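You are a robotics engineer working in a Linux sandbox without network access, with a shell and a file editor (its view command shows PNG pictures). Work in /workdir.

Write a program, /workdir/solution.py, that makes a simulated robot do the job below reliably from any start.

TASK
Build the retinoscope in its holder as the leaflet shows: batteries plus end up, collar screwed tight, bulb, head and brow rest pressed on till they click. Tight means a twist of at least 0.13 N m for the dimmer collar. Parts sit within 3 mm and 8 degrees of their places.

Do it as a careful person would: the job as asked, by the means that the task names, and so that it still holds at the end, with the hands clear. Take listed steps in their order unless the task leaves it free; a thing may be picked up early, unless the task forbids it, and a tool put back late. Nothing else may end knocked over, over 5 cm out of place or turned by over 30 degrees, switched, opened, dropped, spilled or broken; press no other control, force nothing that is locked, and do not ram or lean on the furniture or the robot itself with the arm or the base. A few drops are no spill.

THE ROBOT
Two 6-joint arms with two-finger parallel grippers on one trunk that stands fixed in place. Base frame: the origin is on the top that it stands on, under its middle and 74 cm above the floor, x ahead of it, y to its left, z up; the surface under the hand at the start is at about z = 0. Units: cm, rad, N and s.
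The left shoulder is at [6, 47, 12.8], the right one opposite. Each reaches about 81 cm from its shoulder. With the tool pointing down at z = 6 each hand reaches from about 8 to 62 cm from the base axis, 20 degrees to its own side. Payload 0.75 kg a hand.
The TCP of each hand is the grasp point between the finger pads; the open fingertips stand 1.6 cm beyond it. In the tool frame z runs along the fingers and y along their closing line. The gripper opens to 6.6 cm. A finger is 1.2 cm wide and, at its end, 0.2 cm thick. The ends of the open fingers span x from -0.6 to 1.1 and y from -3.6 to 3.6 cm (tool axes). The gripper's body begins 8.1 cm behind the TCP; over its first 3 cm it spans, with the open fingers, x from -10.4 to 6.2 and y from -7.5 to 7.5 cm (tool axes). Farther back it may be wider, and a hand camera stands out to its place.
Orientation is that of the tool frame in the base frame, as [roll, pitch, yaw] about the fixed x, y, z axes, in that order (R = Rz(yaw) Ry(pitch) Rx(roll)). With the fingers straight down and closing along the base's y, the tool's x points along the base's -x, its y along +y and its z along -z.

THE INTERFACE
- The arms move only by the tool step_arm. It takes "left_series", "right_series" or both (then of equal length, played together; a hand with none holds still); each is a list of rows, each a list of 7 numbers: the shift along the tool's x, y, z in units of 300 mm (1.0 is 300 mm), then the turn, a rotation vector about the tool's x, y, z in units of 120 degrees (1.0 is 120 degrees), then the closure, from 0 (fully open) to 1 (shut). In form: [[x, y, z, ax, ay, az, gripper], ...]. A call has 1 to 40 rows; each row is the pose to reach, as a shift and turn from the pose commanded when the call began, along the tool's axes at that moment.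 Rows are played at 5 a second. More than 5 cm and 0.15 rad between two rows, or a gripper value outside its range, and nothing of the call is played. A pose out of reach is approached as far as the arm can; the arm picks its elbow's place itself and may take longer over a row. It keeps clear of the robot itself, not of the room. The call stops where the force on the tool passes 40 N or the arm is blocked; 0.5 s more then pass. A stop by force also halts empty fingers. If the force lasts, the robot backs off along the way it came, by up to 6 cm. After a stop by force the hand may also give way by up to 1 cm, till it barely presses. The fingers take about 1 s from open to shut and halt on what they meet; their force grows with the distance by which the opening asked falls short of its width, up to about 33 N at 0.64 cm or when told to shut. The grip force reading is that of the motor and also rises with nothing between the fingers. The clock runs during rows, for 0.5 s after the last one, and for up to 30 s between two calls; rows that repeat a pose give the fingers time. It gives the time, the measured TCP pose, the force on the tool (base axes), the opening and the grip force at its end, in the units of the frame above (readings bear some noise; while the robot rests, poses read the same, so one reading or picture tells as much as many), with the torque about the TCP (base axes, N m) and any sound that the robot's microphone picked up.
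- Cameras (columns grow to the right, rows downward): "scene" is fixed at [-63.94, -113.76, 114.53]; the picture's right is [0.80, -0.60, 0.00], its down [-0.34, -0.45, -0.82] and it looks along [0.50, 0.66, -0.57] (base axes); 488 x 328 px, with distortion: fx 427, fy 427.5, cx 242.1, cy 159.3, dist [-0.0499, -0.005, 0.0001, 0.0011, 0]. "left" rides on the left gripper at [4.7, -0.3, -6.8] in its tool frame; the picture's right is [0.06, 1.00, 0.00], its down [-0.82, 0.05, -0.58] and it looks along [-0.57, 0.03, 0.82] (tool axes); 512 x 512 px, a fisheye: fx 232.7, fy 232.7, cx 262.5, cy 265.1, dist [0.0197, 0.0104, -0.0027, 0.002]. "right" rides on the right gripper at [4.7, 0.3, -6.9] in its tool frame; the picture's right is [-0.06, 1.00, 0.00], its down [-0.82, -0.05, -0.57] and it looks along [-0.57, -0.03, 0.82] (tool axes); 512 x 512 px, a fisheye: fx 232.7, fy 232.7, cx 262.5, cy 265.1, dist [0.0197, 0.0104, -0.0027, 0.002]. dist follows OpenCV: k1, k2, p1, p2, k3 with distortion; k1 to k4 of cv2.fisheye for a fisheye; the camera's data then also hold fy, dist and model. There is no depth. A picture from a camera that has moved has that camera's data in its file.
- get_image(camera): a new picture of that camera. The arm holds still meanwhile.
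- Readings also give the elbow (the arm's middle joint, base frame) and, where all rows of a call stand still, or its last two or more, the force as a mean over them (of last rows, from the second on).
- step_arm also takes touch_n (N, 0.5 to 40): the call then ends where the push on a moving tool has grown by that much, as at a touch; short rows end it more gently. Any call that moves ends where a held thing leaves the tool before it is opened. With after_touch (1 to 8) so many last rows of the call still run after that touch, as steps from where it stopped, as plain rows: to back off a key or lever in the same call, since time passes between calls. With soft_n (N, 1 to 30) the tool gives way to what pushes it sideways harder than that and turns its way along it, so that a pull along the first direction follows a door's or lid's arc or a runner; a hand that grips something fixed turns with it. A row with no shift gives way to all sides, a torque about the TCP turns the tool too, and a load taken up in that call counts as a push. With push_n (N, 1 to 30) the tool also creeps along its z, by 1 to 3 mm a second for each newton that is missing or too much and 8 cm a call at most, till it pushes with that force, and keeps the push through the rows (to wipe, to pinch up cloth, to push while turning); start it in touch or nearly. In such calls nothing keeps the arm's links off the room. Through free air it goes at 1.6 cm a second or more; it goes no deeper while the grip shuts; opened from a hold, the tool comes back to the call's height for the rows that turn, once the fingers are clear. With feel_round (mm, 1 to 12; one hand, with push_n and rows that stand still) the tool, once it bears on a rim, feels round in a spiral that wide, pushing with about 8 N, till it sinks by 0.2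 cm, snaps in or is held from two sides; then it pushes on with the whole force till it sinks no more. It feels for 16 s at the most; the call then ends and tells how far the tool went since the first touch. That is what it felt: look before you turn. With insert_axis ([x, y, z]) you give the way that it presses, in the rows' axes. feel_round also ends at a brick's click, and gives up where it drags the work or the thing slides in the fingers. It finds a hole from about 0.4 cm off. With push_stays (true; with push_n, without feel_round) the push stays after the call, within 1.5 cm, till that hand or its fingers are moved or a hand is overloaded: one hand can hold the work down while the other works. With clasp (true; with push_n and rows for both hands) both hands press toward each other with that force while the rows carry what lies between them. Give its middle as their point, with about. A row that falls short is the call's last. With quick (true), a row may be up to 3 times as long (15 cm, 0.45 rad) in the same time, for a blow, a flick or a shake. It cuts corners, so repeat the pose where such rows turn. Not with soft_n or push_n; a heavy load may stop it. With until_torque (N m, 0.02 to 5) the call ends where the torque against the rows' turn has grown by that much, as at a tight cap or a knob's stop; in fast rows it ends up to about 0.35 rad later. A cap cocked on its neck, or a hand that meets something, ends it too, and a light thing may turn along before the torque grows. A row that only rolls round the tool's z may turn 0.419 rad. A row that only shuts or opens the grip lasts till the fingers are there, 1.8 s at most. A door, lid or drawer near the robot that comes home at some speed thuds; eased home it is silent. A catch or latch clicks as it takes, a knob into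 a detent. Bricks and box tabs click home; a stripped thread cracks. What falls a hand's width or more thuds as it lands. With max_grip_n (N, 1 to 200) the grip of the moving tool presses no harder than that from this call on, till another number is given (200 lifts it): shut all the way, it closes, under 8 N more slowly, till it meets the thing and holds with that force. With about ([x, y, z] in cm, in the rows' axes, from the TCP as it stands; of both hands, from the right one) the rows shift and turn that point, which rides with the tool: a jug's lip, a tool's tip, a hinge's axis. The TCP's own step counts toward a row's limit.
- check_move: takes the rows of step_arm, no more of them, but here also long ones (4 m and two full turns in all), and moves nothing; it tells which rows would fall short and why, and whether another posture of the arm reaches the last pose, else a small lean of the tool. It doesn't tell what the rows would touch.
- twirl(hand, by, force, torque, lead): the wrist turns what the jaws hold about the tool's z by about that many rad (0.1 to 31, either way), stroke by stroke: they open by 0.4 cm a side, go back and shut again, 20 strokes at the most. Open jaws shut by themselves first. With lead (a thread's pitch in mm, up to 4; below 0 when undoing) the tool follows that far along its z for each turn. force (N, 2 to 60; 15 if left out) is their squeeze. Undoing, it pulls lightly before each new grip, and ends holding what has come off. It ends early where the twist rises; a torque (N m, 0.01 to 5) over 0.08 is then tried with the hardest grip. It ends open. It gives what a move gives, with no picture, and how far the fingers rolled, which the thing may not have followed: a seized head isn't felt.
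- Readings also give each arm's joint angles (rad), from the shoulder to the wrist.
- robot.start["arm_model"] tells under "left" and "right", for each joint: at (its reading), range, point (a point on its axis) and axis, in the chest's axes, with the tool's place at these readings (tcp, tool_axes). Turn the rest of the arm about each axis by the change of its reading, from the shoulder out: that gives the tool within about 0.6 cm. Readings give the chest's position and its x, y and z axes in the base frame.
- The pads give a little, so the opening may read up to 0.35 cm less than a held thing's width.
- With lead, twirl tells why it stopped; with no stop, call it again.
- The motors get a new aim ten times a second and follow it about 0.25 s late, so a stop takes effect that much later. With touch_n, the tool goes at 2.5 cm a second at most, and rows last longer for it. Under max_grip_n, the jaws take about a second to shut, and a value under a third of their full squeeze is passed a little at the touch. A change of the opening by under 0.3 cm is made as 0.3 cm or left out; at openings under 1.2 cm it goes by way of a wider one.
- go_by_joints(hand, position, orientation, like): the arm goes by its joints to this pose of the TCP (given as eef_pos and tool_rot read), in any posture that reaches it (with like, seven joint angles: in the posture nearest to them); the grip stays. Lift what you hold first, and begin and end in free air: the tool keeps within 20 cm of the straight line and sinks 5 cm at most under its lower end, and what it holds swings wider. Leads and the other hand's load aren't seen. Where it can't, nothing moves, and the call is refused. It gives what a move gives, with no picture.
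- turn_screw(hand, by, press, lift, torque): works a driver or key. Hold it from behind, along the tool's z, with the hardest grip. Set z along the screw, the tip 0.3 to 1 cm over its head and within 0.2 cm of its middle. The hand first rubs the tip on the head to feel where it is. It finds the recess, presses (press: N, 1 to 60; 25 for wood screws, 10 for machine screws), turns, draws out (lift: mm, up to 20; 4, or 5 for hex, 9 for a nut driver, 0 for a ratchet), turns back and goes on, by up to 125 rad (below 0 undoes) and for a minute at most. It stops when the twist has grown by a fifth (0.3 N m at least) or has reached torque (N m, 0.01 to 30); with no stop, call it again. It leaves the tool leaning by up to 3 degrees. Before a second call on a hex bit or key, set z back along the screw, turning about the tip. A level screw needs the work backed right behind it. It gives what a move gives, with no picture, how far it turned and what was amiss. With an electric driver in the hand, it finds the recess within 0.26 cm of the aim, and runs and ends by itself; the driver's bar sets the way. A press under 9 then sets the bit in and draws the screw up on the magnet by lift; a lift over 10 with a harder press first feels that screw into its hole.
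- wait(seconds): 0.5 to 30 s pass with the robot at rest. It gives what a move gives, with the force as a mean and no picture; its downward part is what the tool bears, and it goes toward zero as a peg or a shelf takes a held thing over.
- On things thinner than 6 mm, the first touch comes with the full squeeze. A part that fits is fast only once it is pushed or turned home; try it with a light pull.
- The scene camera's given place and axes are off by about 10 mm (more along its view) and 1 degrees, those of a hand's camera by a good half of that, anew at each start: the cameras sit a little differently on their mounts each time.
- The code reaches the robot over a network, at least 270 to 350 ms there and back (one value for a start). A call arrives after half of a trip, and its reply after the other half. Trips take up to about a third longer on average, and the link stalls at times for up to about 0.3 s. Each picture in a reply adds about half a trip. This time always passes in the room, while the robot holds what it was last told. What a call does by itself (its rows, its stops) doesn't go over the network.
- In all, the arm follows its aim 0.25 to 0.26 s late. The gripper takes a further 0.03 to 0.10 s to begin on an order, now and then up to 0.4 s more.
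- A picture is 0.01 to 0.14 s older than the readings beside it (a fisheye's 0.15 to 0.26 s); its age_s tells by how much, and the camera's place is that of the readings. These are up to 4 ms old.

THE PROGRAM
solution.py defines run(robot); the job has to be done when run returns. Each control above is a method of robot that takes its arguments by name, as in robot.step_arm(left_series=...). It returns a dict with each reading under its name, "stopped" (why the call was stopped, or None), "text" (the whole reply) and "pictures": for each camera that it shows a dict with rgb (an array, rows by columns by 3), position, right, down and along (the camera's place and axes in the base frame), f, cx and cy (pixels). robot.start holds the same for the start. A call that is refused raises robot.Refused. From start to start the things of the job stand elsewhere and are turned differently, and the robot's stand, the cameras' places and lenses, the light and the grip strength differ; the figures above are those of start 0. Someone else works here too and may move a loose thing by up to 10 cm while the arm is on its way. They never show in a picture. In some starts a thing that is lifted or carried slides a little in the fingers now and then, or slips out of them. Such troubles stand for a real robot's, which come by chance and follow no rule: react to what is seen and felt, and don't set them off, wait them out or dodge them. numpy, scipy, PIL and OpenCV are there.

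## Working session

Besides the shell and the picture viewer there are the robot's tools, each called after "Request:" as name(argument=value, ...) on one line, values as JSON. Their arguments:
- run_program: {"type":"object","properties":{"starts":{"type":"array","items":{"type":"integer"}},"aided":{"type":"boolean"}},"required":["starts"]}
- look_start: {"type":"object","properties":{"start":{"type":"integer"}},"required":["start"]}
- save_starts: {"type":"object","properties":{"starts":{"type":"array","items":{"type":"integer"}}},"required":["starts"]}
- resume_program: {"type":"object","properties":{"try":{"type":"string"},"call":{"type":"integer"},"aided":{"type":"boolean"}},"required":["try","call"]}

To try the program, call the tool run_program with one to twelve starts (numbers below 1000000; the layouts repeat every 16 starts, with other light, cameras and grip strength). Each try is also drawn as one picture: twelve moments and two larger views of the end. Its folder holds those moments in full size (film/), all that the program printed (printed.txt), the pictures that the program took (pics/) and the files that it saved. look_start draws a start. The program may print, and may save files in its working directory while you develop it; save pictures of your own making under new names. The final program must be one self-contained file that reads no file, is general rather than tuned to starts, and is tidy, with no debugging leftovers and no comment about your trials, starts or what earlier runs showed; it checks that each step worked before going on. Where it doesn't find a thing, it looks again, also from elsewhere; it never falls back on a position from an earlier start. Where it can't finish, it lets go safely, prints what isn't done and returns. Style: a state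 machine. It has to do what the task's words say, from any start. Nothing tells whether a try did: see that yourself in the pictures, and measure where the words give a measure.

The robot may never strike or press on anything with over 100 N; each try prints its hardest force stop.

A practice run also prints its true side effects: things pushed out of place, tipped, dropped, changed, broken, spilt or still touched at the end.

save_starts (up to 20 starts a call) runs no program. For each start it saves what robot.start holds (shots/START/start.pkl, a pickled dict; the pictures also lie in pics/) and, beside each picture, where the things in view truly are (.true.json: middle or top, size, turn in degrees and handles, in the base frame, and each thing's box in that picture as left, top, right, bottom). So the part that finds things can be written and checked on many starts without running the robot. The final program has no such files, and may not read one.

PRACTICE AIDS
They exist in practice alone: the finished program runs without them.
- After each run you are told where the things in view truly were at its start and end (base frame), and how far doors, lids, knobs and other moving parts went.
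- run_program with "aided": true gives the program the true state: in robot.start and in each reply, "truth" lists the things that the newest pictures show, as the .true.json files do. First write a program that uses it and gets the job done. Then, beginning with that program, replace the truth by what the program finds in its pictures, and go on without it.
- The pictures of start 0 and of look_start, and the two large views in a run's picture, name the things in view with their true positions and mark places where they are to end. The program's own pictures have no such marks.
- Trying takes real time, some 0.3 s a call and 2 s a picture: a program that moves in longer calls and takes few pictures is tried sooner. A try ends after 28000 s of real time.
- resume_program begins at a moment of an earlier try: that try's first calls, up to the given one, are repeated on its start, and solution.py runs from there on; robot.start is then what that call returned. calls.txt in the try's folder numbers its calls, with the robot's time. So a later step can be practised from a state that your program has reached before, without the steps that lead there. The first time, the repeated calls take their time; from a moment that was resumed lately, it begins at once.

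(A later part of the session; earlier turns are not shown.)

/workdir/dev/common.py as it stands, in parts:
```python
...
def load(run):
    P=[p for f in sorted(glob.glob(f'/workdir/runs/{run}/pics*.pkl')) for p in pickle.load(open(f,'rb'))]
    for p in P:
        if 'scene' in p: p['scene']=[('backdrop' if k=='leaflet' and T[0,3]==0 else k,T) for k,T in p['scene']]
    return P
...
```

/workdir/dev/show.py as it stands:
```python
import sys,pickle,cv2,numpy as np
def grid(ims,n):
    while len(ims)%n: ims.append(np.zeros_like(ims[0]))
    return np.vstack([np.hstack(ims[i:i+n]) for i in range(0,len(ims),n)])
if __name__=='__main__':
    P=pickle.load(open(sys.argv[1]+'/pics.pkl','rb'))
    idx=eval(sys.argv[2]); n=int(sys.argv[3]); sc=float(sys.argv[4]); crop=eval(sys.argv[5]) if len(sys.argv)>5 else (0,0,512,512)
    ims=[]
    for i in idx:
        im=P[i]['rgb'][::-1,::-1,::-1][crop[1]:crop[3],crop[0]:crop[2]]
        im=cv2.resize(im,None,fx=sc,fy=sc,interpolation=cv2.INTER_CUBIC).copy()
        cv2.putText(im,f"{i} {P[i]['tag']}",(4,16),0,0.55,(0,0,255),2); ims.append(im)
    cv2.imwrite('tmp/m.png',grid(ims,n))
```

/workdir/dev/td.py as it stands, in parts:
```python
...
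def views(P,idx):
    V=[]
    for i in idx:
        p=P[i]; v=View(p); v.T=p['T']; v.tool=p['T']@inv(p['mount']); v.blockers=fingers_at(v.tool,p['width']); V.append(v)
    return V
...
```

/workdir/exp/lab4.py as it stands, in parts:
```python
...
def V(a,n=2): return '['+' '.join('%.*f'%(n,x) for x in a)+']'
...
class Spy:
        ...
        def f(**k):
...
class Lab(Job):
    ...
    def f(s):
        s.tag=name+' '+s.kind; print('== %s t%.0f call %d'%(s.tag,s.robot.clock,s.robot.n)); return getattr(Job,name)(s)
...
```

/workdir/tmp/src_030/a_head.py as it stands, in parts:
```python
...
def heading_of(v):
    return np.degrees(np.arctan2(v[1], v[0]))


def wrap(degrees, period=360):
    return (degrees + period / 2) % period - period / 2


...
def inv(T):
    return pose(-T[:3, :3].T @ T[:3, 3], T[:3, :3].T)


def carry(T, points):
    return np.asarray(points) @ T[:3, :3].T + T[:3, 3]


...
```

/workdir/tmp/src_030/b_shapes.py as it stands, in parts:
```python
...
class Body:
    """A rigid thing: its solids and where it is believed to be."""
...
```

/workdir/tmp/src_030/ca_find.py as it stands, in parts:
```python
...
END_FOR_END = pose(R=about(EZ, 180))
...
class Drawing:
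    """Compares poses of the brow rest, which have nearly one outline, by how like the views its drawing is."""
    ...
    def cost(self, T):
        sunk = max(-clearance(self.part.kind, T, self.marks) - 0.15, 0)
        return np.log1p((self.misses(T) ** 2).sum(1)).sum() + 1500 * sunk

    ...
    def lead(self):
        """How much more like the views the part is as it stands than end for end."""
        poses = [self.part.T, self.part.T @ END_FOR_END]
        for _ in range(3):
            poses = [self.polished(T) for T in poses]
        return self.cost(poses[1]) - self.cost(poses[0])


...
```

```bash
cd /workdir; cat src/c_sight.py; cat exp/lab4.py
```

```text
# ---------------------------------------------------------------- sight

GAMMA = 2.2


def tones(rgb):
    logs = np.log(np.maximum(rgb, 0) + 12)
    return np.stack([np.log((rgb.mean(-1) + 12) / 162), logs[..., 0] - logs[..., 1], logs[..., 2] - logs[..., 1]], -1)


def match(tone, spans, slack):
    """From 0 to 1, how well tones lie within a paint's spans."""
    beyond = np.maximum(np.maximum(spans[..., 0] - tone, tone - spans[..., 1]), 0) / np.float32(slack)
    return np.exp(-0.5 * (beyond * beyond).sum(-1))


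class View:
    """A picture of a hand's fisheye and the pose T of that camera."""

    def __init__(self, picture, hues=0):
        self.picture = picture
        self.f = np.array([picture['f'], picture['fy']], float)
        self.c = np.array([picture['cx'], picture['cy']], float)
        self.k = np.array(picture['dist'], float)
        axes = Rotation.from_matrix(np.array([picture['right'], picture['down'], picture['along']]).T)
        self.read = pose(picture['position'], axes.as_matrix())
        self.T = self.read.copy()
        self.rgb = cv2.GaussianBlur(picture['rgb'].astype(np.float32) ** GAMMA, (0, 0), 0.7) ** (1 / GAMMA)
        self.angles = np.linspace(0, 1.7, 1000)
        self.radii = self.bend(self.angles)
        self.blockers = []
        self.balance(hues)

    def balance(self, earlier):
        """Scale the colours so that the table, whose hue is the commonest in this view and earlier ones, is a middle grey."""
        spots = np.mgrid[0:36:0.7, -36:36:0.7, 0:1].reshape(3, -1).T
        pixels = self.project(spots)
        colours = self.sample(self.rgb, np.vstack([self.c, pixels[self.inside(pixels)]])[None])[0]
        tone = tones(colours)
        lit = tone[:, 0] > -0.9
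        self.hues = earlier + np.histogram2d(*tone[lit, 1:].T, 100, [(-0.505, 0.495)] * 2)[0]
        commonest = np.unravel_index(cv2.GaussianBlur(self.hues, (0, 0), 1.5).argmax(), self.hues.shape)
        plain = lit & (np.linalg.norm(tone[:, 1:] - (np.array(commonest) / 100 - 0.5), axis=1) < 0.05)
        if plain.sum() > 30:
            self.rgb *= 150 / np.median(colours[plain], axis=0)
        else:
            self.rgb /= np.exp(np.array([commonest[0], 50, commonest[1]], np.float32) / 100 - 0.5)

    def bend(self, a):
        b = a * a
        return a * (1 + b * (self.k[0] + b * (self.k[1] + b * (self.k[2] + b * self.k[3]))))

    def lens(self, X):
        r = np.hypot(X[..., 0], X[..., 1]) + 1e-9
        return self.c + self.f * X[..., :2] * (self.bend(np.minimum(np.arctan2(r, X[..., 2]), 1.7)) / r)[..., None]

    def project(self, points):
        return self.lens((points - self.T[:3, 3]) @ self.T[:3, :3])

    def rays(self, pixels):
        m = (pixels - self.c) / self.f
        r = np.linalg.norm(m, axis=-1) + 1e-9
        a = np.interp(r, self.radii, self.angles)
        return np.concatenate([m * (np.sin(a) / r)[..., None], np.cos(a)[..., None]], -1) @ self.T[:3, :3].T

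    @property
    def centre(self):
        return self.T[:3, 3]

    def faces(self, body):
        to = body.centre - self.centre
        return to @ self.T[:3, 2] > 0.4 * np.linalg.norm(to) - body.radius

    def inside(self, pixels, margin=6):
        size = np.array(self.rgb.shape[1::-1])
        return ((pixels > margin) & (pixels < size - 1 - margin)).all(-1) & \
            (np.linalg.norm(pixels - size / 2, axis=-1) < 0.5 * size[0] - margin)

    def sample(self, image, pixels):
        grid = pixels.astype(np.float32).reshape(-1, pixels.shape[-2], 2)
        return cv2.remap(image, grid, None, cv2.INTER_LINEAR, borderMode=cv2.BORDER_REPLICATE).reshape(
            pixels.shape[:-1] + image.shape[2:])

    def cast(self, rays, bodies):
        """Depth, paint and the index of the body that each ray meets first."""
        eye = self.T[:3, 3]
        depth = eye[2] / np.maximum(-rays[:, 2], 1e-6)
        spot = eye + rays * depth[:, None]
        paint = np.where((spot[:, 0] > -4) & (spot[:, 0] < 55) & (abs(spot[:, 1]) < 38), PAINT['table'], PAINT['room'])
        owner = np.full(len(rays), -1)
        for i, body in enumerate(bodies):
            to = body.centre - eye
            near = np.flatnonzero((rays @ to) ** 2 > to @ to - body.radius ** 2)
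            if len(near):
                local_eye, local = carry(inv(body.T), eye), rays[near] @ body.T[:3, :3]
                for solid in body.solids:
                    hit, t, colour = solid.cast(local_eye, local)
                    front = t < depth[near[hit]] + 0.5 * (owner[near[hit]] < 0) * t
                    hit = near[hit[front]]
                    depth[hit], paint[hit], owner[hit] = t[front], colour[front], i
        return depth, paint, owner


class Edges:
    """The edges of one body that a view should show, and where it does show them."""

    def __init__(self, view, body, scene):
        self.view, self.body = view, body
        eye = view.T[:3, 3]
        local_eye = carry(inv(body.T), eye)
        picks = [(s, s.outline(local_eye) & s.exact) for s in body.solids]
        points, tangents, lengths = (np.concatenate([getattr(s, name)[keep] for s, keep in picks])
                                     for name in ('points', 'tangents', 'lengths'))
        pixels = view.project(carry(body.T, points))
        along = (view.project(carry(body.T, points + 0.01 * tangents)) - pixels) * 100
        normals = unit(along)[:, ::-1] * [1, -1]
        keep = view.inside(pixels)
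        points, pixels, normals = points[keep], pixels[keep], normals[keep]
        weights = np.minimum(np.linalg.norm(along, axis=1) * lengths / 5, 1.5)[keep]
        rays = view.rays(pixels + np.array([0, -1.0, 1.0, -3.5, 3.5])[:, None, None] * normals)
        depth, paint, owner = (a.reshape(5, -1) for a in view.cast(rays.reshape(-1, 3), scene))
        distance = np.linalg.norm(carry(body.T, points) - eye, axis=1)
        keep = (depth[0] > distance - 0.08) | (owner[0] < 0)
        keep &= (paint[1] != paint[2]) & (owner[1:3] == scene.index(body)).any(0)
        if body.kind != 'finger':
            keep &= ((paint != PAINT['hand']) | (depth > distance + 0.5) & ~DARK[paint[1:3]].all(0)).all(0)
        self.points, self.pixels, self.normals = points[keep], pixels[keep], normals[keep]
        self.paints, self.weights = paint[1:3, keep], weights[keep]
        self.own = owner[1:3, keep] == scene.index(body)
        self.found = self.trust = None

    def profiles(self, reach):
        """Offsets along the normals, and how well each looks like the edge that is wanted."""
        offsets = np.arange(-reach - 3, reach + 3.1, 0.5)
        line = self.pixels[:, None] + offsets[None, :, None] * self.normals[:, None]
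        side = self.normals[:, None, ::-1] * [1.2, -1.2]
        colours = sum(self.view.sample(self.view.rgb, line + k * side) for k in (-1, 0, 1)) / 3
        light = (colours / 150) ** GAMMA
        slope = np.linalg.norm(light[:, 7:-5] - light[:, 5:-7], axis=-1)
        contrast = np.linalg.norm(colours[:, 7:-5] - colours[:, 5:-7], axis=-1)
        tone, look = tones(colours), 1.0
        for paints, own, part in zip(self.paints, self.own, (tone[:, 1:-11], tone[:, 11:-1])):
            floor = np.where(own, 0.05, 0.3)[:, None]
            look = look * (floor + (1 - floor) * match(part, SPANS[paints][:, None], (0.3, 0.08, 0.09)))
        return offsets[6:-6], slope, look * contrast / (contrast + 12)

    def search(self, reach, slide=False):
        """Pick the best edge on each normal; with slide, first shift them all together."""
        if not len(self.points):
            self.found, self.trust = self.pixels, self.weights
            return
        offsets, slope, strength = self.profiles(reach)
        expected, spread = np.zeros(len(slope)), reach / 2
        if slide:
            shifts = np.mgrid[-reach:reach + 1, -reach:reach + 1].reshape(2, -1).T
            shifts = shifts[np.linalg.norm(shifts, axis=1) <= reach]
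            index = np.round((shifts @ self.normals.T + reach) * 2).astype(int)
            total = strength[np.arange(len(slope)), index] @ self.weights
            total *= 1 - 0.15 * (np.linalg.norm(shifts, axis=1) / reach) ** 2
            expected, spread = self.normals @ shifts[total.argmax()], max(2.0, reach / 4)
        peaks = (slope[:, 1:-1] >= slope[:, :-2]) & (slope[:, 1:-1] > slope[:, 2:])
        merit = peaks * strength[:, 1:-1] * np.exp(-0.5 * ((offsets[1:-1] - expected[:, None]) / spread) ** 2)
        rows, best = np.arange(len(slope)), merit.argmax(1) + 1
        a, b, c = slope[rows, best - 1], slope[rows, best], slope[rows, best + 1]
        offset = offsets[best] + 0.25 * np.clip((c - a) / np.maximum(2 * b - a - c, 1e-6), -1, 1)
        self.found = self.pixels + offset[:, None] * self.normals
        self.trust = strength[rows, best] * (merit.max(1) > 0)

    def misses(self):
        return ((self.view.project(carry(self.body.T, self.points)) - self.found) * self.normals).sum(1)

    def linearise(self):
        """The points, their misses in pixels, and how these grow with a shift of the points."""
        world = carry(self.body.T, self.points)
        pixels = self.view.project(world + 1e-3 * np.eye(4, 3)[:, None])
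        misses = ((pixels - self.found) * self.normals).sum(-1)
        return world, misses[3], (misses[:3] - misses[3]).T * 1e3

    def agreement(self):
        """The amount of edge that was found in place, and the amount that was looked for."""
        return (self.weights * self.trust * np.exp(-0.5 * (self.misses() / 0.9) ** 2)).sum(), self.weights.sum()


class Belief:
    """Unknowns that a fit may change, how uncertain they are, and how they move bodies and views."""

    def __init__(self, doubt):
        self.doubt, self.firmness = doubt, np.linalg.inv(doubt)
        self.moved, self.links = np.zeros(len(doubt)), {}

    def link(self, things, point, basis):
        """The unknowns shift these things and turn them about point, as basis tells."""
        self.links.update({thing: (np.array(point, float), basis) for thing in things})
        return self

    def step(self, d):
        for thing, (point, basis) in self.links.items():
            motion = basis @ d
            thing.T = shifted(turned(thing.T, turn(motion[3:]), point), motion[:3])
            point += motion[:3]
        self.moved += d


def loose(things, shift, tilt, point=None):
    """The belief that these things may be off as one, by about so many cm and degrees."""
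    spread = np.r_[np.broadcast_to(shift, 3), np.radians(np.broadcast_to(tilt, 3))]
    return Belief(np.diag(spread ** 2)).link(things, things[0].centre if point is None else point, np.eye(6))


def fit(views, bodies, scene, beliefs, reaches=(8, 4, 2)):
    """Change the beliefs till the bodies' edges lie on those in the views."""
    ends = np.cumsum([len(b.moved) for b in beliefs])
    slots = [slice(end - len(b.moved), end) for end, b in zip(ends, beliefs)]
    pairs = []
    for view in views:
        for body in bodies + view.blockers:
            links = [(s, sign, *b.links[thing]) for s, b in zip(slots, beliefs) for thing, sign in ((body, 1), (view, -1))
                     if thing in b.links and not (body in b.links and view in b.links and b.links[body][1] is b.links[view][1])]
            if links and view.faces(body):
                pairs.append((view, body, links))
    for reach in reaches:
        groups = [(Edges(view, body, scene + view.blockers), links) for view, body, links in pairs]
        groups = [(g, links) for g, links in groups if len(g.points) > 2]
        for g, _ in groups:
            g.search(reach, slide=reach > 4)
        for tolerance in (reach, reach / 2, max(reach / 4, 0.7), max(reach / 5, 0.5)):
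            H, pull = np.zeros((ends[-1], ends[-1])), np.zeros(ends[-1])
            for s, b in zip(slots, beliefs):
                H[s, s], pull[s] = b.firmness, b.firmness @ b.moved
            for g, links in groups:
                world, miss, slope = g.linearise()
                w = g.weights * g.trust / (1 + (miss / tolerance) ** 2) / (1 + tolerance ** 2 / 4)
                terms = [(s, sign * np.c_[slope, cross(world - point, slope)] @ basis) for s, sign, point, basis in links]
                for s, J in terms:
                    pull[s] += J.T @ (w * miss)
                    for s2, J2 in terms:
                        H[s, s2] += J.T @ (w[:, None] * J2)
            doubt = np.linalg.inv(H)
            for s, b in zip(slots, beliefs):
                b.step(-doubt[s] @ pull)
                b.doubt = doubt[s, s]
    return [g for g, _ in groups]


def promise(view, body, scene, reach=3):
    """How much of the body's outline the view shows near its place, less a share of what it does not show."""
    edges = Edges(view, body, scene + view.blockers)
    if not len(edges.points):
        return 0.0
    offsets, _, strength = edges.profiles(reach)
    return ((strength * np.exp(-0.5 * (offsets / reach) ** 2)).max(1) - 0.2) @ edges.weights


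def support(groups):
    """The amount of edge that a fit found in place, and its share of what was looked for."""
    found, wanted = np.sum([g.agreement() for g in groups] + [(0, 1e-6)], axis=0)
    return found, found / wanted


def fingers_at(T, width):
    return [Body('finger', T @ pose([0, side * width / 2, 0]), solids) for side, solids in FINGERS.items()]


def find_mount(shots, nominal):
    """Where a hand's camera truly sits in its tool frame, from the outlines of the fingertips."""
    aloft, views, tries = pose([500, 0, 100]), [View(shot.picture) for shot in shots], []
    for x, y, z in np.vstack([np.zeros(3), block((-0.7, 0.7), (-0.3, 0.3), (-0.8, 0.8))]):
        for view, shot in zip(views, shots):
            view.T, view.blockers = aloft @ shifted(nominal, [x, y, z]), fingers_at(aloft, shot.width)
        groups = fit(views, [], [], [loose(views, 0.7, 0.45)], (24, 12, 6, 4, 3, 2))
        tries.append((support(groups)[0], inv(aloft) @ views[0].T))
    return max(tries, key=lambda t: t[0])[1]

import pickle, time, traceback
np.set_printoptions(linewidth=200, suppress=True, precision=2)
NAMES={'handle':'pe handle','battery':'battery','sleeve':'sleeve','collar':'collar','bulb':'bulb','head':'head','brow rest':'brow'}
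def V(a,n=2): return '['+' '.join('%.*f'%(n,x) for x in a)+']'
def said(r):
    t=r['text'].split('truth')[0]
    t=' | '.join(l for l in t.split('\n') if l and not l.startswith(('left_','right_','chest','clock','left joints','right joints','stops so')))
    return t.replace('; the commanded pose is now the measured one','').replace(' tool went since the first touch',' went').replace('stopped in row','stop').replace('it sank and bears again, or is held from two sides','sank')
class Spy:
    def __init__(s,robot): s.r=robot; s.start=robot.start; s.Refused=robot.Refused; s.truth={}; s.pics=[]; s.tell(robot.start); s.clock=0; s.last=None; s.prev=None; s.n=0
    def tell(s,r):
        T=r.get('truth') or []
        for n in {o['name'] for o in T}: s.truth[n]=[o for o in T if o['name']==n]
    def __getattr__(s,n):
        def f(**k):
            try: r=getattr(s.r,n)(**k)
            except s.Refused as e:
                print('REFUSED',e,[np.array(v[:2]).round(3) for a,v in k.items() if a.endswith('series')],s.prev,''.join(traceback.format_stack()[-6:-1])); raise
            s.tell(r); s.clock=r.get('clock',s.clock); s.n+=1
            if n=='get_image': s.last=r.get('truth')
            else:
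                s.prev={a:b for a,b in r.items() if a.startswith(('left_','right_'))}
                if said(r): print('      ~%.0f'%s.clock,{a:b for a,b in k.items() if not a.endswith('series') and a!='insert_axis'} or '',said(r)[:200])
            return r
        return f
    def versus(s,b):
        O=[o for o in s.last or [] if NAMES.get(b.kind,b.kind) in o['name']]; me='%s %s y%d t%.0f'%(b.kind,V(b.centre,1),heading_of(b.T[:3,0]),angle(b.axis,EZ))
        if not O: return me
        o=min(O,key=lambda o:np.linalg.norm(b.centre-o['centre'])); return me+' /y%d t%d err %s'%(o['yaw'],o['tilt'],V(b.centre-o['centre']-s.gauge))
    gauge=0
def legtext(l):
    P=l.part.T@l.grasp; Q=l.goal@l.grasp; f=lambda T:'%d/%d'%(heading_of(cross(T[:3,1],EZ)),np.degrees(np.arctan2(-T[2,0],-T[2,2])))
    return '%s %s->%s w%.1f c%.1f %s'%(l.hand.name[0],f(P),f(Q),l.width,l.cost,'final' if l.final else 'stage t%d %s'%(angle(l.goal[:3,2],EZ),V(l.goal[:2,3],0)))+' tight'*(l.play<1)
class Lab(Job):
    tag=''
    def shoot(s,h):
        v=super().shoot(h)
        v.rec=dict(v.picture,tag=s.tag,hand=h.name,tool=h.reading.copy(),q=h.q.copy(),width=h.width,truth=s.robot.last,force=h.force,mount=h.mount,T=v.T.copy(),scene=[(b.kind,b.T.copy()) for b in s.scene],clock=s.robot.clock,flaws=h.flaws.copy(),load=s.scene.index(h.load) if h.load in s.scene else None)
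        v.rec['before']=(v.rec['T'],v.rec['scene']); s.robot.pics.append(v.rec); s.views=getattr(s,'views',[])[-1:]+[v]
        return v
    def keep(s,views):
        for v in views: v.rec['T']=v.T.copy(); v.rec['mount']=v.hand.mount; v.rec['scene']=[(b.kind,b.T.copy()) for b in s.scene]; v.rec['target']=s.scene.index(s.part) if s.part in s.scene else None
    def look(s,h,bodies=(),*a,**k):
        shown=[h.load]*bool(h.load)+list(bodies); before=[b.T.copy() for b in shown]; t0=h.T
        v=super().look(h,bodies,*a,**k); s.keep([v])
        print('  #%d %s arm %.2f/%.1f marks'%(len(s.robot.pics)-1,h.name[0],*gap(t0,h.T)),V([share_of(b,[v]) for b in s.marks]),'w%.2f'%h.width)
        for b,T in list(zip(shown,before))[:2]: print('     mv %.2f/%.1f'%(np.linalg.norm(b.centre-carry(T,b.middle)),gap(T,b.T)[1]),'sup %d %.2f'%support([g for g in v.edges if g.body is b]),s.robot.versus(b))
        return v
    def look_at_stack(s,*a,**k):
        v=super().look_at_stack(*a,**k); print('     height %.2f rise %.2f'%(s.height(),s.part.T[2,3]-s.height())); return v
    def find_marks(s,W,afresh):
        r=super().find_marks(W,afresh); s.keep(W); print('  marks afresh',afresh,r,V(s.shares))
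        if not r: return r
        o=s.robot.truth.get('handle holder')
        if o: s.robot.gauge=s.holder.centre-o[0]['centre']
        print('  marks',*[V(b.centre,1)+' y%d'%heading_of(b.T[:3,0]) for b in s.marks],'gauge',s.robot.gauge); return r
    def find_parts(s,W,kinds):
        super().find_parts(W,kinds); s.keep(W); print('  parts',*['%s %s t%d %.2f |'%(b.kind,V(b.centre,1),angle(b.axis,EZ),b.share) for b in s.loose])
    def inspect(s,part):
        r=super().inspect(part); s.keep(s.views); print('  found %.2f %.2f'%(part.share,part.fill) if r else '  not found',s.robot.versus(part)); return r
    def refit(s,part,v):
        T=part.T; r=super().refit(part,v); s.keep([v]); print('     refit %.2f/%.1f'%gap(T,part.T),'%.2f'%r,s.robot.versus(part)); return r
    def route(s,h,q):
        t=time.time(); p=super().route(h,q); t=time.time()-t
        if t>2.5: print('  route %.0fs n%d'%(t,len(p)),V(s.rooms(h,p)[1].min(1),1))
        return p
    def missing(s,W,parts):
        r=super().missing(W,parts); low=[b for b in parts if b.seen[1]<0.2 and b.seen[0]>0.5 or b in r]
        if low: print('  weak',*['%s %d %.2f%s'%(b.kind,*b.seen,' GONE'*(b in r)) for b in low])
        return r
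    def choose_leg(s):
        l=super().choose_leg(); print('  leg',legtext(l)); return l
    def find_mounted(s,part,W):
        r=super().find_mounted(part,W); s.keep(W); print('  mounted %.2f z%.2f aside %.2f'%(r,s.height(),np.linalg.norm(part.T[:2,3]-s.holder.T[:2,3])),s.robot.versus(part)); return r
    def weigh_ends(s,part,W):
        T=part.T; super().weigh_ends(part,W); print('  ends %+.0f sum %.0f%s'%(s.last_lead,s.lead,' FLIPPED'*(T is not part.T)),s.robot.versus(part))
    def battery_shows(s,W):
        r=super().battery_shows(W); print('  battery light',V(s.light,0),r); return r
    def sticks_out(s,b,W):
        r=super().sticks_out(b,W); print('  sticks out %.2f'%s.fills.max()); return r
    def setback(s,why,state):
        print('!! SETBACK',end=' '); return super().setback(why,state)
def state(name):
    def f(s):
        s.tag=name+' '+s.kind; print('== %s t%.0f call %d'%(s.tag,s.robot.clock,s.robot.n)); return getattr(Job,name)(s)
    setattr(Lab,name,f)
for n in 'search locate pick carry set_down insert withdraw check screw straighten press recover'.split(): state(n)
def traced(name,text):
    base=getattr(Hand,name)
    def f(h,*a,**k):
        r=base(h,*a,**k); t=text(h,*a,**k)
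        if t: print('    ',name,t)
        return r
    setattr(Hand,name,f)
base_approach,base_glide=Hand.approach,Hand.glide
def off(h,T,p): return '%s %.1f'%(V(carry(h.T,p)-carry(T,p)),gap(h.T,T)[1])
traced('approach',lambda h,T,back,point,*a:off(h,T,point))
traced('glide',lambda h,T,step=0.25,**k:'' if 'rest' in k else off(h,T,np.zeros(3))+' F'+V(h.force,0))
traced('wiggle',lambda h,T,point,deg:V((carry(h.T,point)-carry(T,point)*[1,1,0]))+' F%.0f w%.2f'%(h.force[2],h.width))
traced('bear',lambda h,T,point,force,**k:V(carry(h.T,point))+' F'+V(h.force,0)+' M'+V(h.torque)+' w%.2f'%h.width)
traced('roll',lambda h,by,step,**k:'%.2f %s q%.2f M%.2f w%.2f'%(by,V(h.T[:3,3]),h.q[5],h.torque[2],h.width) if by>0 else '')
def run(robot):
    s=Lab(Spy(robot))
    try: s.work(); s.leave(); print('END t%.0f'%s.robot.clock)
    except Exception as e: print('CRASH',traceback.format_exc()[-1500:])
    finally:
        [pickle.dump(s.robot.pics[k:k+40],open('pics%02d.pkl'%(k//40),'wb')) for k in range(0,len(s.robot.pics),40)]; print(' '*3000)
```

```bash
cd /workdir; cat dev/zb.py; echo ------; cat dev/td.py | head -50; echo -----; cat dev/ti.py; echo ----; cat dev/tbr.py; echo; cat dev/ed.py; cat dev/tr.sh; ls runs | tr '\n' ' '
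```

```text
"""zb.py kind tagword half(cm) size ncols wire RUN..: zooms on the target part"""
from td import *
kind,tag,half,size,n,wired=sys.argv[1],sys.argv[2],float(sys.argv[3]),int(sys.argv[4]),int(sys.argv[5]),int(sys.argv[6]); ims=[]
for run in sys.argv[7:]:
    run,_,only=run.partition(':'); P=load(run)
    for i,p in enumerate(P):
        if (i in eval('['+only+']') if only else p['tag']==tag+' '+kind) and p.get('target') is not None:
            v=views(P,[i])[0]; b=Body(*p['scene'][p['target']]); c=v.project(b.centre); h=half*v.f[0]/np.linalg.norm(b.centre-v.centre)
            im=overlay(v,[],c,h,size)
            if wired: wire(im,v,[b],c,h,size)
            o=[o for o in p['truth'] or [] if NAMES[kind] in o['name']]
            if o and kind in('head','brow rest'):
                s=1 if abs(wrap(heading_of(b.T[:3,0])-o[0]['yaw']))<90 else -1
                q=(c-v.project(carry(b.T,[2.8*s,0,1.2] if kind=='brow rest' else [0,-2.2*s,4.9])))*size/(2*h)+size/2; cv2.circle(im,tuple(int(x) for x in q),4,(0,0,255),-1)
            cv2.putText(im,f"{run[9:]}:{i}",(4,14),0,0.5,(0,0,255),1,cv2.LINE_AA); ims.append(im)
cv2.imwrite('tmp/m.png',grid(ims,min(n,len(ims))))
------
"""td.py s|i [kind] N..: offline detector test on recorded survey (s) / inspection (i) views"""
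from common import *
exec(source('abcdef'))
np.set_printoptions(linewidth=200,suppress=True,precision=2)
NAMES={'handle':'pe handle','battery':'battery','sleeve':'sleeve','collar':'collar','bulb':'bulb','head':'head','brow rest':'brow'}
def views(P,idx):
    V=[]
    for i in idx:
        p=P[i]; v=View(p); v.T=p['T']; v.tool=p['T']@inv(p['mount']); v.blockers=fingers_at(v.tool,p['width']); V.append(v)
    return V
def truth(P,idx):
    T={}
    for i in idx:
        for o in P[i]['truth'] or []: T[o['name'],tuple(o['centre'])]=o
    return list(T.values())
def gauge(P):
    T=truth(P,range(8)); B=[Body(*b) for b in P[7]['scene'] if b[0] in('board','holder')]
    O=[[o for o in T if n in o['name']][0] for n in('board','holder')]
    a=np.array([b.centre for b in B]); b=np.array([o['centre'] for o in O]); yaw=wrap(heading_of(b[1]-b[0])-heading_of(a[1]-a[0]))
    return turned(pose((b[0]-a[0])*[1,1,0]),about(EZ,yaw),b[0])
def check(b,T,G,fine=True):
    O=[o for o in T if NAMES[b.kind] in o['name']]
    if not O: return ' %s?'%b.kind
    c=carry(G,b.centre); o=min(O,key=lambda o:np.linalg.norm(c-o['centre'])); d=np.linalg.norm(c-o['centre']); t=angle(b.axis,EZ)
    dt=min(abs(t-o['tilt']),abs(180-t-o['tilt'])) if b.kind=='sleeve' else abs(t-o['tilt']); dy=wrap(heading_of((G@b.T)[:3,0])-o['yaw'],360/FOLDS.get(b.kind,1e9))
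    bad=d>0.3 or dt>4 or abs(dy)>4 and abs(b.T[2,0])<0.5 and (b.kind!='handle' or t<20) or b.share<0.28 if fine else d>1.0 or b.share<0.25
    return ' %s d%.1f t%d/%d dy%d (%.2f %.2f) |'%(b.kind,d,t,o['tilt'],dy,b.share,b.fill) if bad else ''
def runs(args): return [g[5:] for a in args for g in (sorted(glob.glob('runs/02[123]_start'+a)) if a.isdigit() else ['runs/'+a])]
if __name__=='__main__':
  kinds=[a for a in sys.argv[2:] if a in NAMES]
  for run in runs([a for a in sys.argv[2:] if a not in NAMES]):
    P=load(run); G=gauge(P); t=time.time(); out=''; LAY=[]
    if sys.argv[1]=='s':
        c=Cell.__new__(Cell); B=[Body(*b) for b in P[7]['scene']]; c.fixtures=B[:2]; c.board,c.holder=B[2:4]; c.stack=[]
        c.find_parts(views(P,range(8)),['battery']+list(CONSPICUOUS)); out=''.join(check(b,truth(P,range(8)),G,False) for b in c.loose)+' n=%d'%len(c.loose)
    else:
        for i in range(9,len(P),2):
            if 'target' not in P[i]: continue
            B=[Body(*b) for b in P[i]['scene']]; b=B.pop(P[i]['target'])
            if kinds and b.kind not in kinds: continue
            V=views(P,[i-1,i]); b=Search(b.kind,[Evidence(v,B) for v in V],B).best(b.T)
            if b.kind=='brow rest': b.T=Drawing(b,V,B).find_tab()
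            LAY.append(b); out+=check(b,truth(P,[i-1,i]),G)
    print(run[4:],'%.0fs'%(time.time()-t),out,flush=True)
-----
"""ti.py RUN kind i j ..: replay an inspection and list the tried poses"""
from td import *
P=load(sys.argv[1]); kind=sys.argv[2]
for i in map(int,sys.argv[3:]):
    B=[Body(*b) for b in P[i]['scene']]; b=B.pop(P[i]['target']); V=views(P,[i-1,i]); S=Search(kind,[Evidence(v,B) for v in V],B); r=S.best(b.T)
    print(i,'truth',[(o['centre'],o['yaw'],o['tilt']) for o in truth(P,[i-1,i]) if NAMES[kind] in o['name']],'-> share %.2f fill %.2f'%(r.share,r.fill))
    for t in sorted(S.tried,key=lambda t:-t.merit)[:5]: print('   ',t.centre.round(2),t.axis.round(2),'found %.0f share %.2f fill %.2f merit %.1f'%(t.found,t.share,t.fill,t.merit))
----
"""tbr.py half: brow rest inspection test"""
from td import *
C=pickle.load(open('tmp/cases_brow rest.pkl','rb'))[int(sys.argv[1])::2]
for c in C:
    P=c['P']; B=[Body(*b) for b in P[1]['scene']]; b=B.pop(P[1]['target']); V=views(P,[0,1]); o=c['o']; find_tab(b,V,B); r=b
    e=carry(c['G'],r.centre)-o['centre']; (c0,T0),(c1,T1)=r.ranked[:2]
    print('%-10s'%c['name'],'d%.2f'%np.linalg.norm(e),'t%d/%d'%(angle(r.axis,EZ),o['tilt']),'dy%4d'%wrap(heading_of((c['G']@r.T)[:3,0])-o['yaw']),'cost %.0f +%.0f (%.1f%%)'%(c0,c1-c0,100*(c1/c0-1)),'x%.0f z%.0f'%(T0[:3,0]@T1[:3,0],T0[:3,2]@T1[:3,2]),'dist',*['%.0f'%np.linalg.norm(v.centre-r.centre) for v in V],flush=True)

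def sub(f,old,new,cnt=1):
    f='/workdir/'+f; s=open(f).read(); assert old in s,(f,old); open(f,'w').write(s.replace(old,new,cnt))
def between(f,a,b,new):
    f='/workdir/'+f; s=open(f).read(); i=s.index(a); j=s.index(b,i); open(f,'w').write(s[:i]+new+s[j:])
#!/bin/bash
# tr.sh RUN: state traces
for d in runs/$1_start*; do echo -n "${d#runs/}: "; grep -E "^==|SETBACK|CRASH|REFUSED|END|done|built|heard|wiggle" $d/printed.txt | sed -E 's/^== ([a-z_]{3})[a-z_]* ([a-z]{2}).*/\1.\2/; s/!! SETBACK [a-z ]*:(.*)/[!\1]/; s/.*heard: *([a-z]*).*/<\1>/; s/ *wiggle.*/~/' | tr '\n' ' ' | sed -E 's/loc\.(..) pic\... car\... ins\... /\U\1 /g; s/loc\.(..) pic\... car\... set\... /\U\1\E-stage /g; s/che\.../chk/g; s/~ ~/~~/g; s/~ ~/~~/g' | cut -c1-${2:-900}; echo; done
002_start1 003_start3 004_start3 005_start0 005_start1 005_start11 005_start12 005_start13 005_start2 005_start4 005_start5 005_start6 005_start7 005_start8 005_start9 006_start8 007_start3 007_start4 007_start5 007_start6 008_start3 009_start10 009_start14 009_start15 009_start3 010_start3 011_start3 012_start3 013_start3 014_start3 015_start3 016_start3 017_start3 017_start4 018_start2 019_start3 019_start4 020_start14 020_start2 020_start3 020_start6 021_start16 021_start17 022_start2 022_start3 022_start4 022_start5 022_start6 022_start7 022_start8 023_start10 023_start11 023_start12 023_start13 023_start14 023_start15 023_start9 024_start10 024_start2 024_start3 024_start6 025_start10 025_start2 025_start3 025_start6 026_start0 026_start14 026_start2 026_start3 026_start5 026_start6 027_start0 027_start14 027_start2 027_start3 027_start5 027_start6 028_start1 028_start10 028_start11 028_start12 028_start13 028_start15 028_start4 028_start7 028_start8 028_start9 029_start2 029_start3 029_start5 030_start32 030_start33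 030_start34 030_start37 030_start38 030_start39 030_start40 030_start41 030_start42 030_start43 030_start44 030_start46 
```

```bash
cd /workdir; grep -h "ends \|== press brow\|== check brow\|== locate brow" runs/030_start*/printed.txt | cut -c1-130 | head -90
```

```text
== locate brow rest t1163 call 510
  ends +211 sum 100 brow rest [7.4 -17.9 1.5] y14 t90 /y14 t90 err [0.07 0.02 0.03]
  ends +730 sum 200 brow rest [7.4 -18.2 5.6] y14 t88 /y14 t91 err [0.05 -0.04 0.07]
  ends -156 sum 100 brow rest [28.4 -2.8 3.6] y149 t86 /y149 t90 err [0.05 0.04 -0.03]
== locate brow rest t1263 call 545
  ends +187 sum 200 brow rest [28.2 -3.0 0.7] y149 t90 /y150 t90 err [0.01 -0.04 0.03]
  ends -188 sum 100 brow rest [28.1 -3.0 4.4] y150 t92 /y150 t90 err [0.03 0.15 -0.13]
  ends -319 sum 0 brow rest [18.5 5.8 24.1] y6 t2 /y6 t0 err [0.05 0.03 -0.04]
== check brow rest t1386 call 593
  ends +206 sum 100 brow rest [18.6 5.7 21.4] y6 t3 /y6 t0 err [0.09 0.08 0.03]
== press brow rest t1399 call 598
== check brow rest t1432 call 614
== locate brow rest t1628 call 693
  ends +23 sum 23 brow rest [12.5 -19.4 1.5] y-132 t90 /y-133 t90 err [-0.07 -0.00 0.03]
  ends -664 sum 77 FLIPPED brow rest [12.6 -19.3 5.0] y47 t90 /y-133 t89 err [-0.13 0.07 0.06]
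  ends +550 sum 177 brow rest [29.1 -14.0 3.4] y0 t92 /y-180 t89 err [-0.02 0.05 0.16]
== locate brow rest t1740 call 726
  ends +16 sum 193 brow rest [29.5 -14.0 0.7] y0 t90 /y-179 t90 err [0.07 -0.10 0.03]
  ends +435 sum 293 brow rest [29.3 -14.1 5.0] y1 t90 /y-179 t90 err [-0.01 0.06 -0.04]
  ends -413 sum 193 brow rest [16.6 8.3 23.5] y27 t1 /y-152 t1 err [-0.05 0.16 -0.06]
== check brow rest t1836 call 763
  ends -86 sum 107 brow rest [16.7 8.9 21.3] y29 t3 /y-151 t0 err [0.10 0.10 -0.04]
== press brow rest t1855 call 769
== check brow rest t1904 call 795
== locate brow rest t1077 call 472
  ends +200 sum 100 brow rest [6.7 -23.4 1.5] y1 t90 /y-1 t90 err [0.58 -0.27 0.03]
  ends +587 sum 200 brow rest [6.7 -23.4 5.7] y0 t91 /y-1 t90 err [0.52 -0.16 -0.05]
  ends +316 sum 300 brow rest [28.4 -2.8 3.5] y-90 t90 /y-91 t89 err [0.34 0.05 -0.22]
== locate brow rest t1168 call 502
  ends +54 sum 354 brow rest [27.8 -2.9 0.7] y-89 t90 /y-91 t90 err [0.17 0.05 0.03]
  ends +94 sum 448 brow rest [27.9 -2.8 4.7] y-90 t92 /y-91 t90 err [0.18 0.17 0.04]
  ends +114 sum 548 brow rest [20.3 8.7 23.8] y76 t1 /y75 t1 err [0.13 0.17 -0.00]
== check brow rest t1284 call 542
  ends +118 sum 648 brow rest [20.2 8.8 21.5] y78 t2 /y77 t0 err [0.01 0.09 0.13]
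== press brow rest t1295 call 547
== check brow rest t1342 call 570
== locate brow rest t1043 call 444
  ends -118 sum 100 FLIPPED brow rest [15.4 -21.0 1.7] y14 t0 /y13 t0 err [0.25 0.04 0.02]
  ends -261 sum 0 brow rest [15.4 -21.1 6.1] y13 t1 /y12 t2 err [0.24 -0.03 -0.02]
  ends +345 sum 100 brow rest [19.9 7.1 24.0] y122 t1 /y121 t1 err [0.10 0.20 -0.18]
  ends +409 sum 200 brow rest [19.7 7.1 23.7] y122 t0 /y121 t1 err [0.13 0.18 -0.15]
== check brow rest t1145 call 478
  ends +74 sum 274 brow rest [19.7 7.1 21.4] y122 t1 /y123 t0 err [-0.03 0.14 -0.01]
== press brow rest t1163 call 483
== check brow rest t1203 call 501
== locate brow rest t1139 call 493
  ends +12 sum 12 brow rest [13.2 -15.8 1.5] y-73 t90 /y-73 t90 err [-0.15 0.08 0.03]
  ends +251 sum 112 brow rest [13.4 -16.0 5.5] y-73 t88 /y-73 t90 err [-0.03 0.09 -0.02]
  ends +241 sum 212 brow rest [9.9 17.9 3.6] y0 t87 /y0 t90 err [-0.02 0.30 -0.28]
== locate brow rest t1230 call 524
  ends +24 sum 236 brow rest [10.0 18.0 0.7] y0 t90 /y1 t90 err [-0.02 0.07 0.03]
  ends +685 sum 336 brow rest [9.9 17.8 4.9] y0 t91 /y0 t90 err [-0.03 0.16 -0.15]
  ends +6 sum 342 brow rest [22.0 8.1 23.8] y24 t2 /y25 t0 err [0.02 0.10 0.01]
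== check brow rest t1355 call 571
  ends +223 sum 442 brow rest [22.0 7.6 21.4] y23 t3 /y24 t0 err [0.02 0.04 0.03]
== press brow rest t1367 call 576
== check brow rest t1402 call 593
== locate brow rest t1268 call 523
  ends -27 sum 27 FLIPPED brow rest [9.0 -16.5 1.5] y72 t90 /y72 t90 err [0.25 -0.16 0.03]
  ends +410 sum 127 brow rest [9.1 -16.2 5.7] y72 t91 /y72 t90 err [0.24 -0.16 0.06]
  ends +187 sum 227 brow rest [27.9 -3.2 3.5] y119 t2 /y118 t1 err [0.22 0.11 -0.04]
== locate brow rest t1379 call 558
  ends +85 sum 312 brow rest [27.6 -2.8 0.9] y118 t0 /y119 t0 err [0.02 -0.00 0.02]
  ends +842 sum 412 brow rest [27.6 -2.7 5.0] y117 t0 /y118 t2 err [0.01 -0.06 -0.09]
  ends +97 sum 509 brow rest [20.9 6.6 24.0] y-105 t1 /y-105 t2 err [0.35 0.11 -0.20]
== check brow rest t1488 call 596
  ends +162 sum 609 brow rest [20.9 6.7 21.5] y-102 t1 /y-104 t0 err [-0.00 0.10 0.09]
== press brow rest t1499 call 601
== check brow rest t1536 call 617
== locate brow rest t1118 call 465
  ends +74 sum 74 brow rest [19.6 -25.9 0.9] y-1 t180 /y-1 t180 err [-0.13 -0.05 0.02]
  ends +514 sum 174 brow rest [19.8 -25.5 5.4] y-1 t179 /y-2 t179 err [-0.15 -0.06 -0.03]
  ends +222 sum 274 brow rest [27.9 -3.1 3.4] y59 t91 /y60 t91 err [-0.25 -0.02 -0.03]
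== locate brow rest t1208 call 495
  ends +89 sum 363 brow rest [28.4 -3.4 0.7] y59 t81 /y60 t90 err [-0.15 -0.16 -0.03]
  ends +1117 sum 463 brow rest [28.5 -3.3 4.7] y59 t82 /y60 t90 err [-0.11 -0.07 -0.09]
  ends -202 sum 363 brow rest [20.1 12.4 24.0] y47 t1 /y47 t9 err [-0.01 -0.06 0.05]
== check brow rest t1339 call 541
  ends +85 sum 448 brow rest [19.8 12.7 21.3] y46 t2 /y46 t0 err [0.03 0.07 -0.04]
== press brow rest t1358 call 546
== check brow rest t1394 call 564
== locate brow rest t874 call 380
  ends +217 sum 100 brow rest [4.8 -23.3 1.5] y-162 t90 /y-163 t90 err [0.23 -0.10 0.03]
  ends -314 sum 0 brow rest [4.9 -23.2 5.7] y-163 t91 /y-164 t90 err [0.19 -0.06 -0.02]
  ends -3 sum 3 FLIPPED brow rest [29.2 18.3 4.0] y0 t1 /y178 t1 err [-0.15 0.16 -0.19]
  ends -68 sum 64 FLIPPED brow rest [20.0 4.1 23.7] y83 t0 /y82 t1 err [-0.01 0.12 -0.02]
== locate brow rest t1030 call 417
== locate brow rest t1111 call 440
  ends +102 sum 100 brow rest [29.3 18.4 0.9] y119 t0 /y119 t0 err [-0.04 0.13 0.02]
  ends +79 sum 179 brow rest [29.2 18.4 4.9] y119 t3 /y119 t0 err [-0.04 0.17 -0.14]
```

```bash
cd /workdir; export OMP_NUM_THREADS=1 OPENBLAS_NUM_THREADS=1; cat dev/common.py; cd dev 2>/dev/null; cd ..; PYTHONPATH=dev python dev/zb.py "brow rest" press 3.2 260 6 0 $(ls runs | grep 030_); echo ok
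```

```text
import glob,pickle,sys,time,os
sys.path.insert(0,'/workdir/dev')
from show import grid
def source(parts='abc'):
    return ''.join(open(f).read() for f in sorted(glob.glob('/workdir/src/*.py')) if os.path.basename(f)[0] in parts)
def load(run):
    P=[p for f in sorted(glob.glob(f'/workdir/runs/{run}/pics*.pkl')) for p in pickle.load(open(f,'rb'))]
    for p in P:
        if 'scene' in p: p['scene']=[('backdrop' if k=='leaflet' and T[0,3]==0 else k,T) for k,T in p['scene']]
    return P
def tru(p,name,k=0): return [o for o in p['truth'] if name in o['name']][k]
def overlay(view,groups,centre=None,half=256,size=512,rgb=None,found=False):
    import numpy as np,cv2
    c=np.array([255.5,255.5]) if centre is None else np.array(centre); s=size/(2*half)
    M=np.array([[-s,0,s*c[0]+size/2],[0,-s,s*c[1]+size/2]])
    im=cv2.warpAffine(np.clip(view.rgb,0,255).astype(np.uint8)[:,:,::-1].copy(),M,(size,size),flags=cv2.INTER_CUBIC)
    for g in groups:
        if g.view is view:
            X=g.points@g.body.T[:3,:3].T+g.body.T[:3,3]
            for i,p in enumerate(view.project(X)):
                q=M@np.r_[p,1]; t=1 if g.trust is None else g.trust[i]
                cv2.circle(im,(int(q[0]*16),int(q[1]*16)),20,(0,255,0) if t>0.3 else (0,0,255),-1,cv2.LINE_AA,4)
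    return im
def wire(im,view,bodies,centre=None,half=256,size=512,col=(0,255,255)):
    import numpy as np,cv2
    c=np.array([255.5,255.5]) if centre is None else np.array(centre); s=size/(2*half)
    M=np.array([[-s,0,s*c[0]+size/2],[0,-s,s*c[1]+size/2]])
    for b in bodies:
        eye=(view.T[:3,3]-b.T[:3,3])@b.T[:3,:3]
        for so in b.solids:
            for p in view.project(so.points[so.outline(eye)]@b.T[:3,:3].T+b.T[:3,3]):
                q=M@np.r_[p,1]; cv2.circle(im,(int(q[0]*16),int(q[1]*16)),12,col,-1,cv2.LINE_AA,4)
    return im
okTraceback (most recent call last):
  File "/workdir/dev/zb.py", line 2, in <module>
    from td import *
  File "/workdir/dev/td.py", line 2, in <module>
    from common import *
  File "/workdir/dev/common.py", line 3, in <module>
    from show import grid
  File "/workdir/dev/show.py", line 1, in <module>
    import sys,pickle,cv2,numpy as np
ModuleNotFoundError: No module named 'cv2'
```

View /workdir/tmp/m.png

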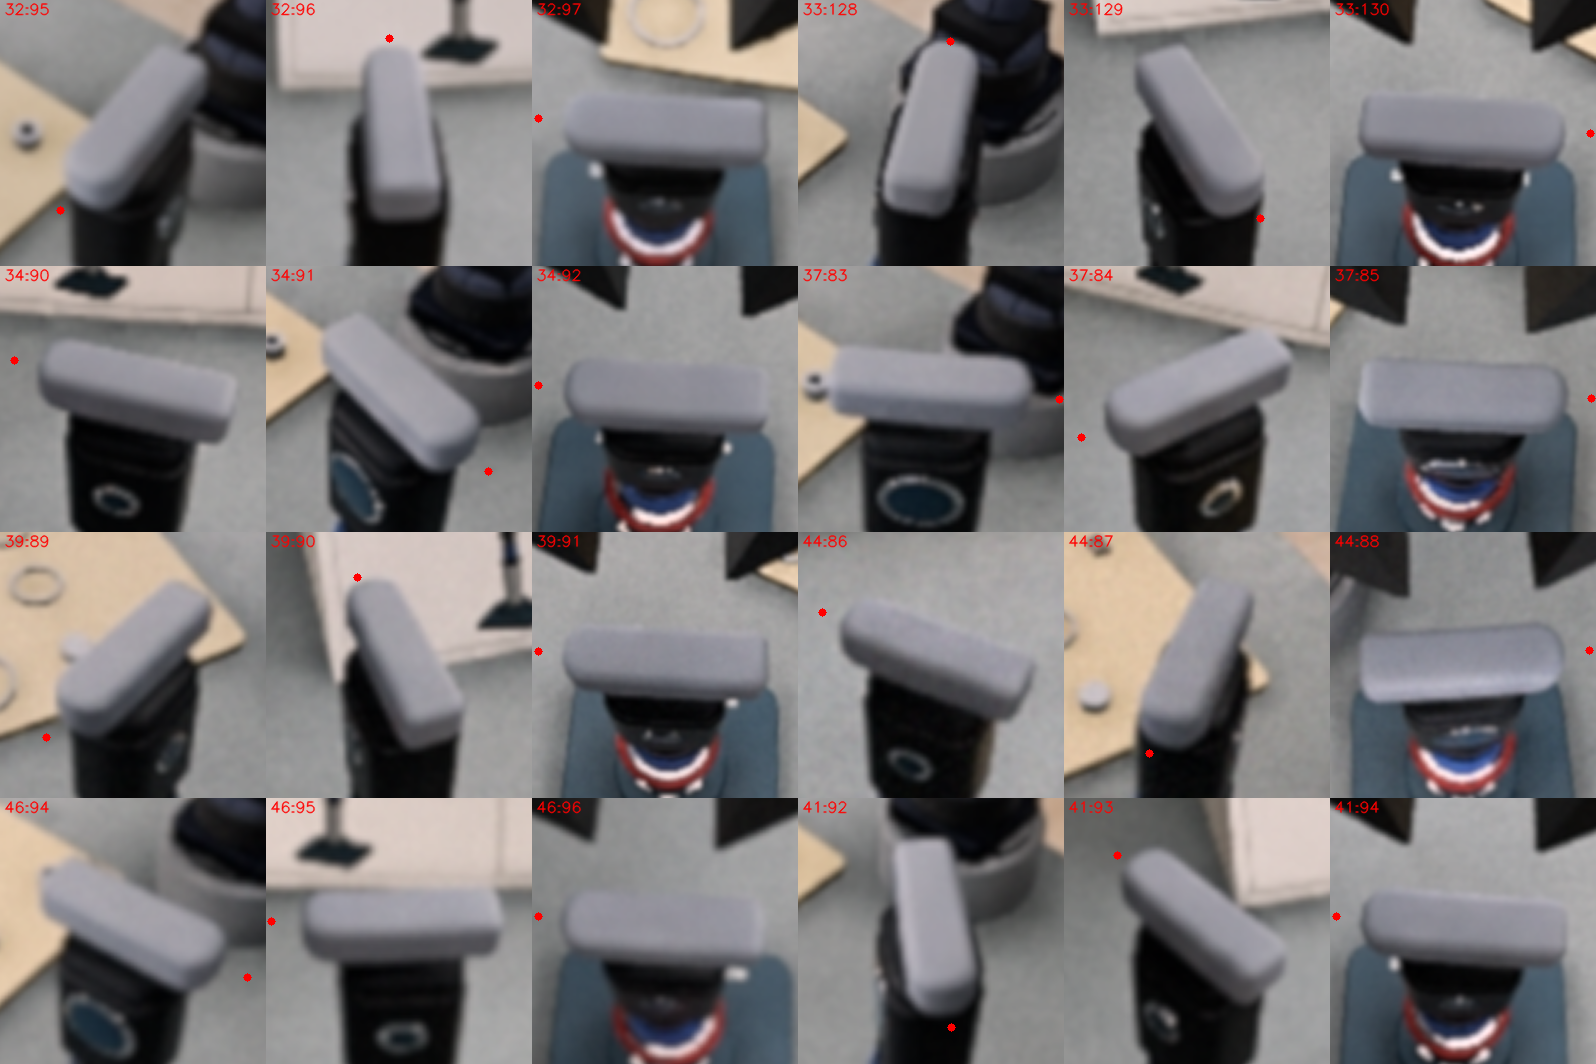

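```bash
cd /workdir; echo $PYTHONPATH; export OMP_NUM_THREADS=1 OPENBLAS_NUM_THREADS=1; cat > dev/tends.py <<'EOF'
"""tends.py: per-view lead of the true round end on mounted brow rests"""
from td import *
for run in sorted(r[5:] for r in glob.glob('runs/0[3-9]?_start*'))[int(sys.argv[1])::2]:
    P=load(run); out=''
    for i,p in enumerate(P):
        if p['tag'] in ('check brow rest','press brow rest') and p.get('target') is not None:
            B=[Body(*b) for b in p['scene']]; b=B.pop(p['target']); V=views(P,[i])
            o=[o for o in p['truth'] or [] if 'brow' in o['name']]
            if not o: continue
            if abs(wrap(heading_of(b.T[:3,0])-o[0]['yaw']))>90: b.T=b.T@END_FOR_END
            D=Drawing(b,V,B); l=D.lead(); eye=carry(inv(b.T),V[0].centre)
            out+=' %s%d:%+.0f/%.0f(h%.0f)'%(p['tag'][0],i,l,D.cost(b.T),wrap(heading_of(eye),180))
    print(run[4:],out,flush=True)
EOF
(python dev/tends.py 0 > tmp/a.txt &  python dev/tends.py 1 > tmp/b.txt; wait); cat tmp/a.txt tmp/b.txt
```

```text
start32  c95:+102/1213(h25) c96:+77/2775(h-3) p97:+40/1648(h89) c98:+148/1103(h25) c99:+53/2858(h-4)
start34  c90:+33/1788(h-77) c91:+67/2136(h-42) p92:+36/1140(h89) c93:+45/1728(h-76) c94:+103/2183(h-42)
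start38 
start40  c97:+80/4242(h-79) c98:+98/1671(h-41) p99:+57/1245(h87) c100:+50/4046(h-79) c101:+117/1752(h-41)
start42  c92:+123/3983(h-87) c93:+33/1872(h-48) p94:+48/1112(h-85) c95:+34/1845(h-49) c96:+52/4154(h-86)
start44  c86:+46/644(h-65) c87:-40/1213(h15) p88:+38/3071(h85) c89:+99/1432(h-82) c90:+96/1391(h-19)
start33  c128:+73/1772(h3) c129:+7/1863(h-24) p130:+90/900(h-90) c131:+41/1891(h-26) c132:+165/1630(h3)
start37  c83:-0/2383(h-87) c84:+55/1898(h56) p85:+76/1158(h90) c86:+79/2418(h-87) c87:+85/1684(h56)
start39  c89:+201/647(h35) c90:+62/2443(h-19) p91:-38/1485(h-84) c92:+148/708(h34) c93:+61/2434(h-19)
start41  c92:+56/2014(h-9) c93:+77/1943(h-47) p94:+97/1344(h89) c95:+17/1765(h-46) c96:+48/2008(h-9)
start43  c92:+65/971(h-59) c93:+7/2871(h58) p94:+81/1113(h-87) c95:+119/1052(h-58) c96:+112/3473(h59)
start46  c94:+138/1647(h-59) c95:+86/3597(h85) p96:-24/1374(h-84) c97:+33/3626(h84) c98:+113/1643(h-58)
```

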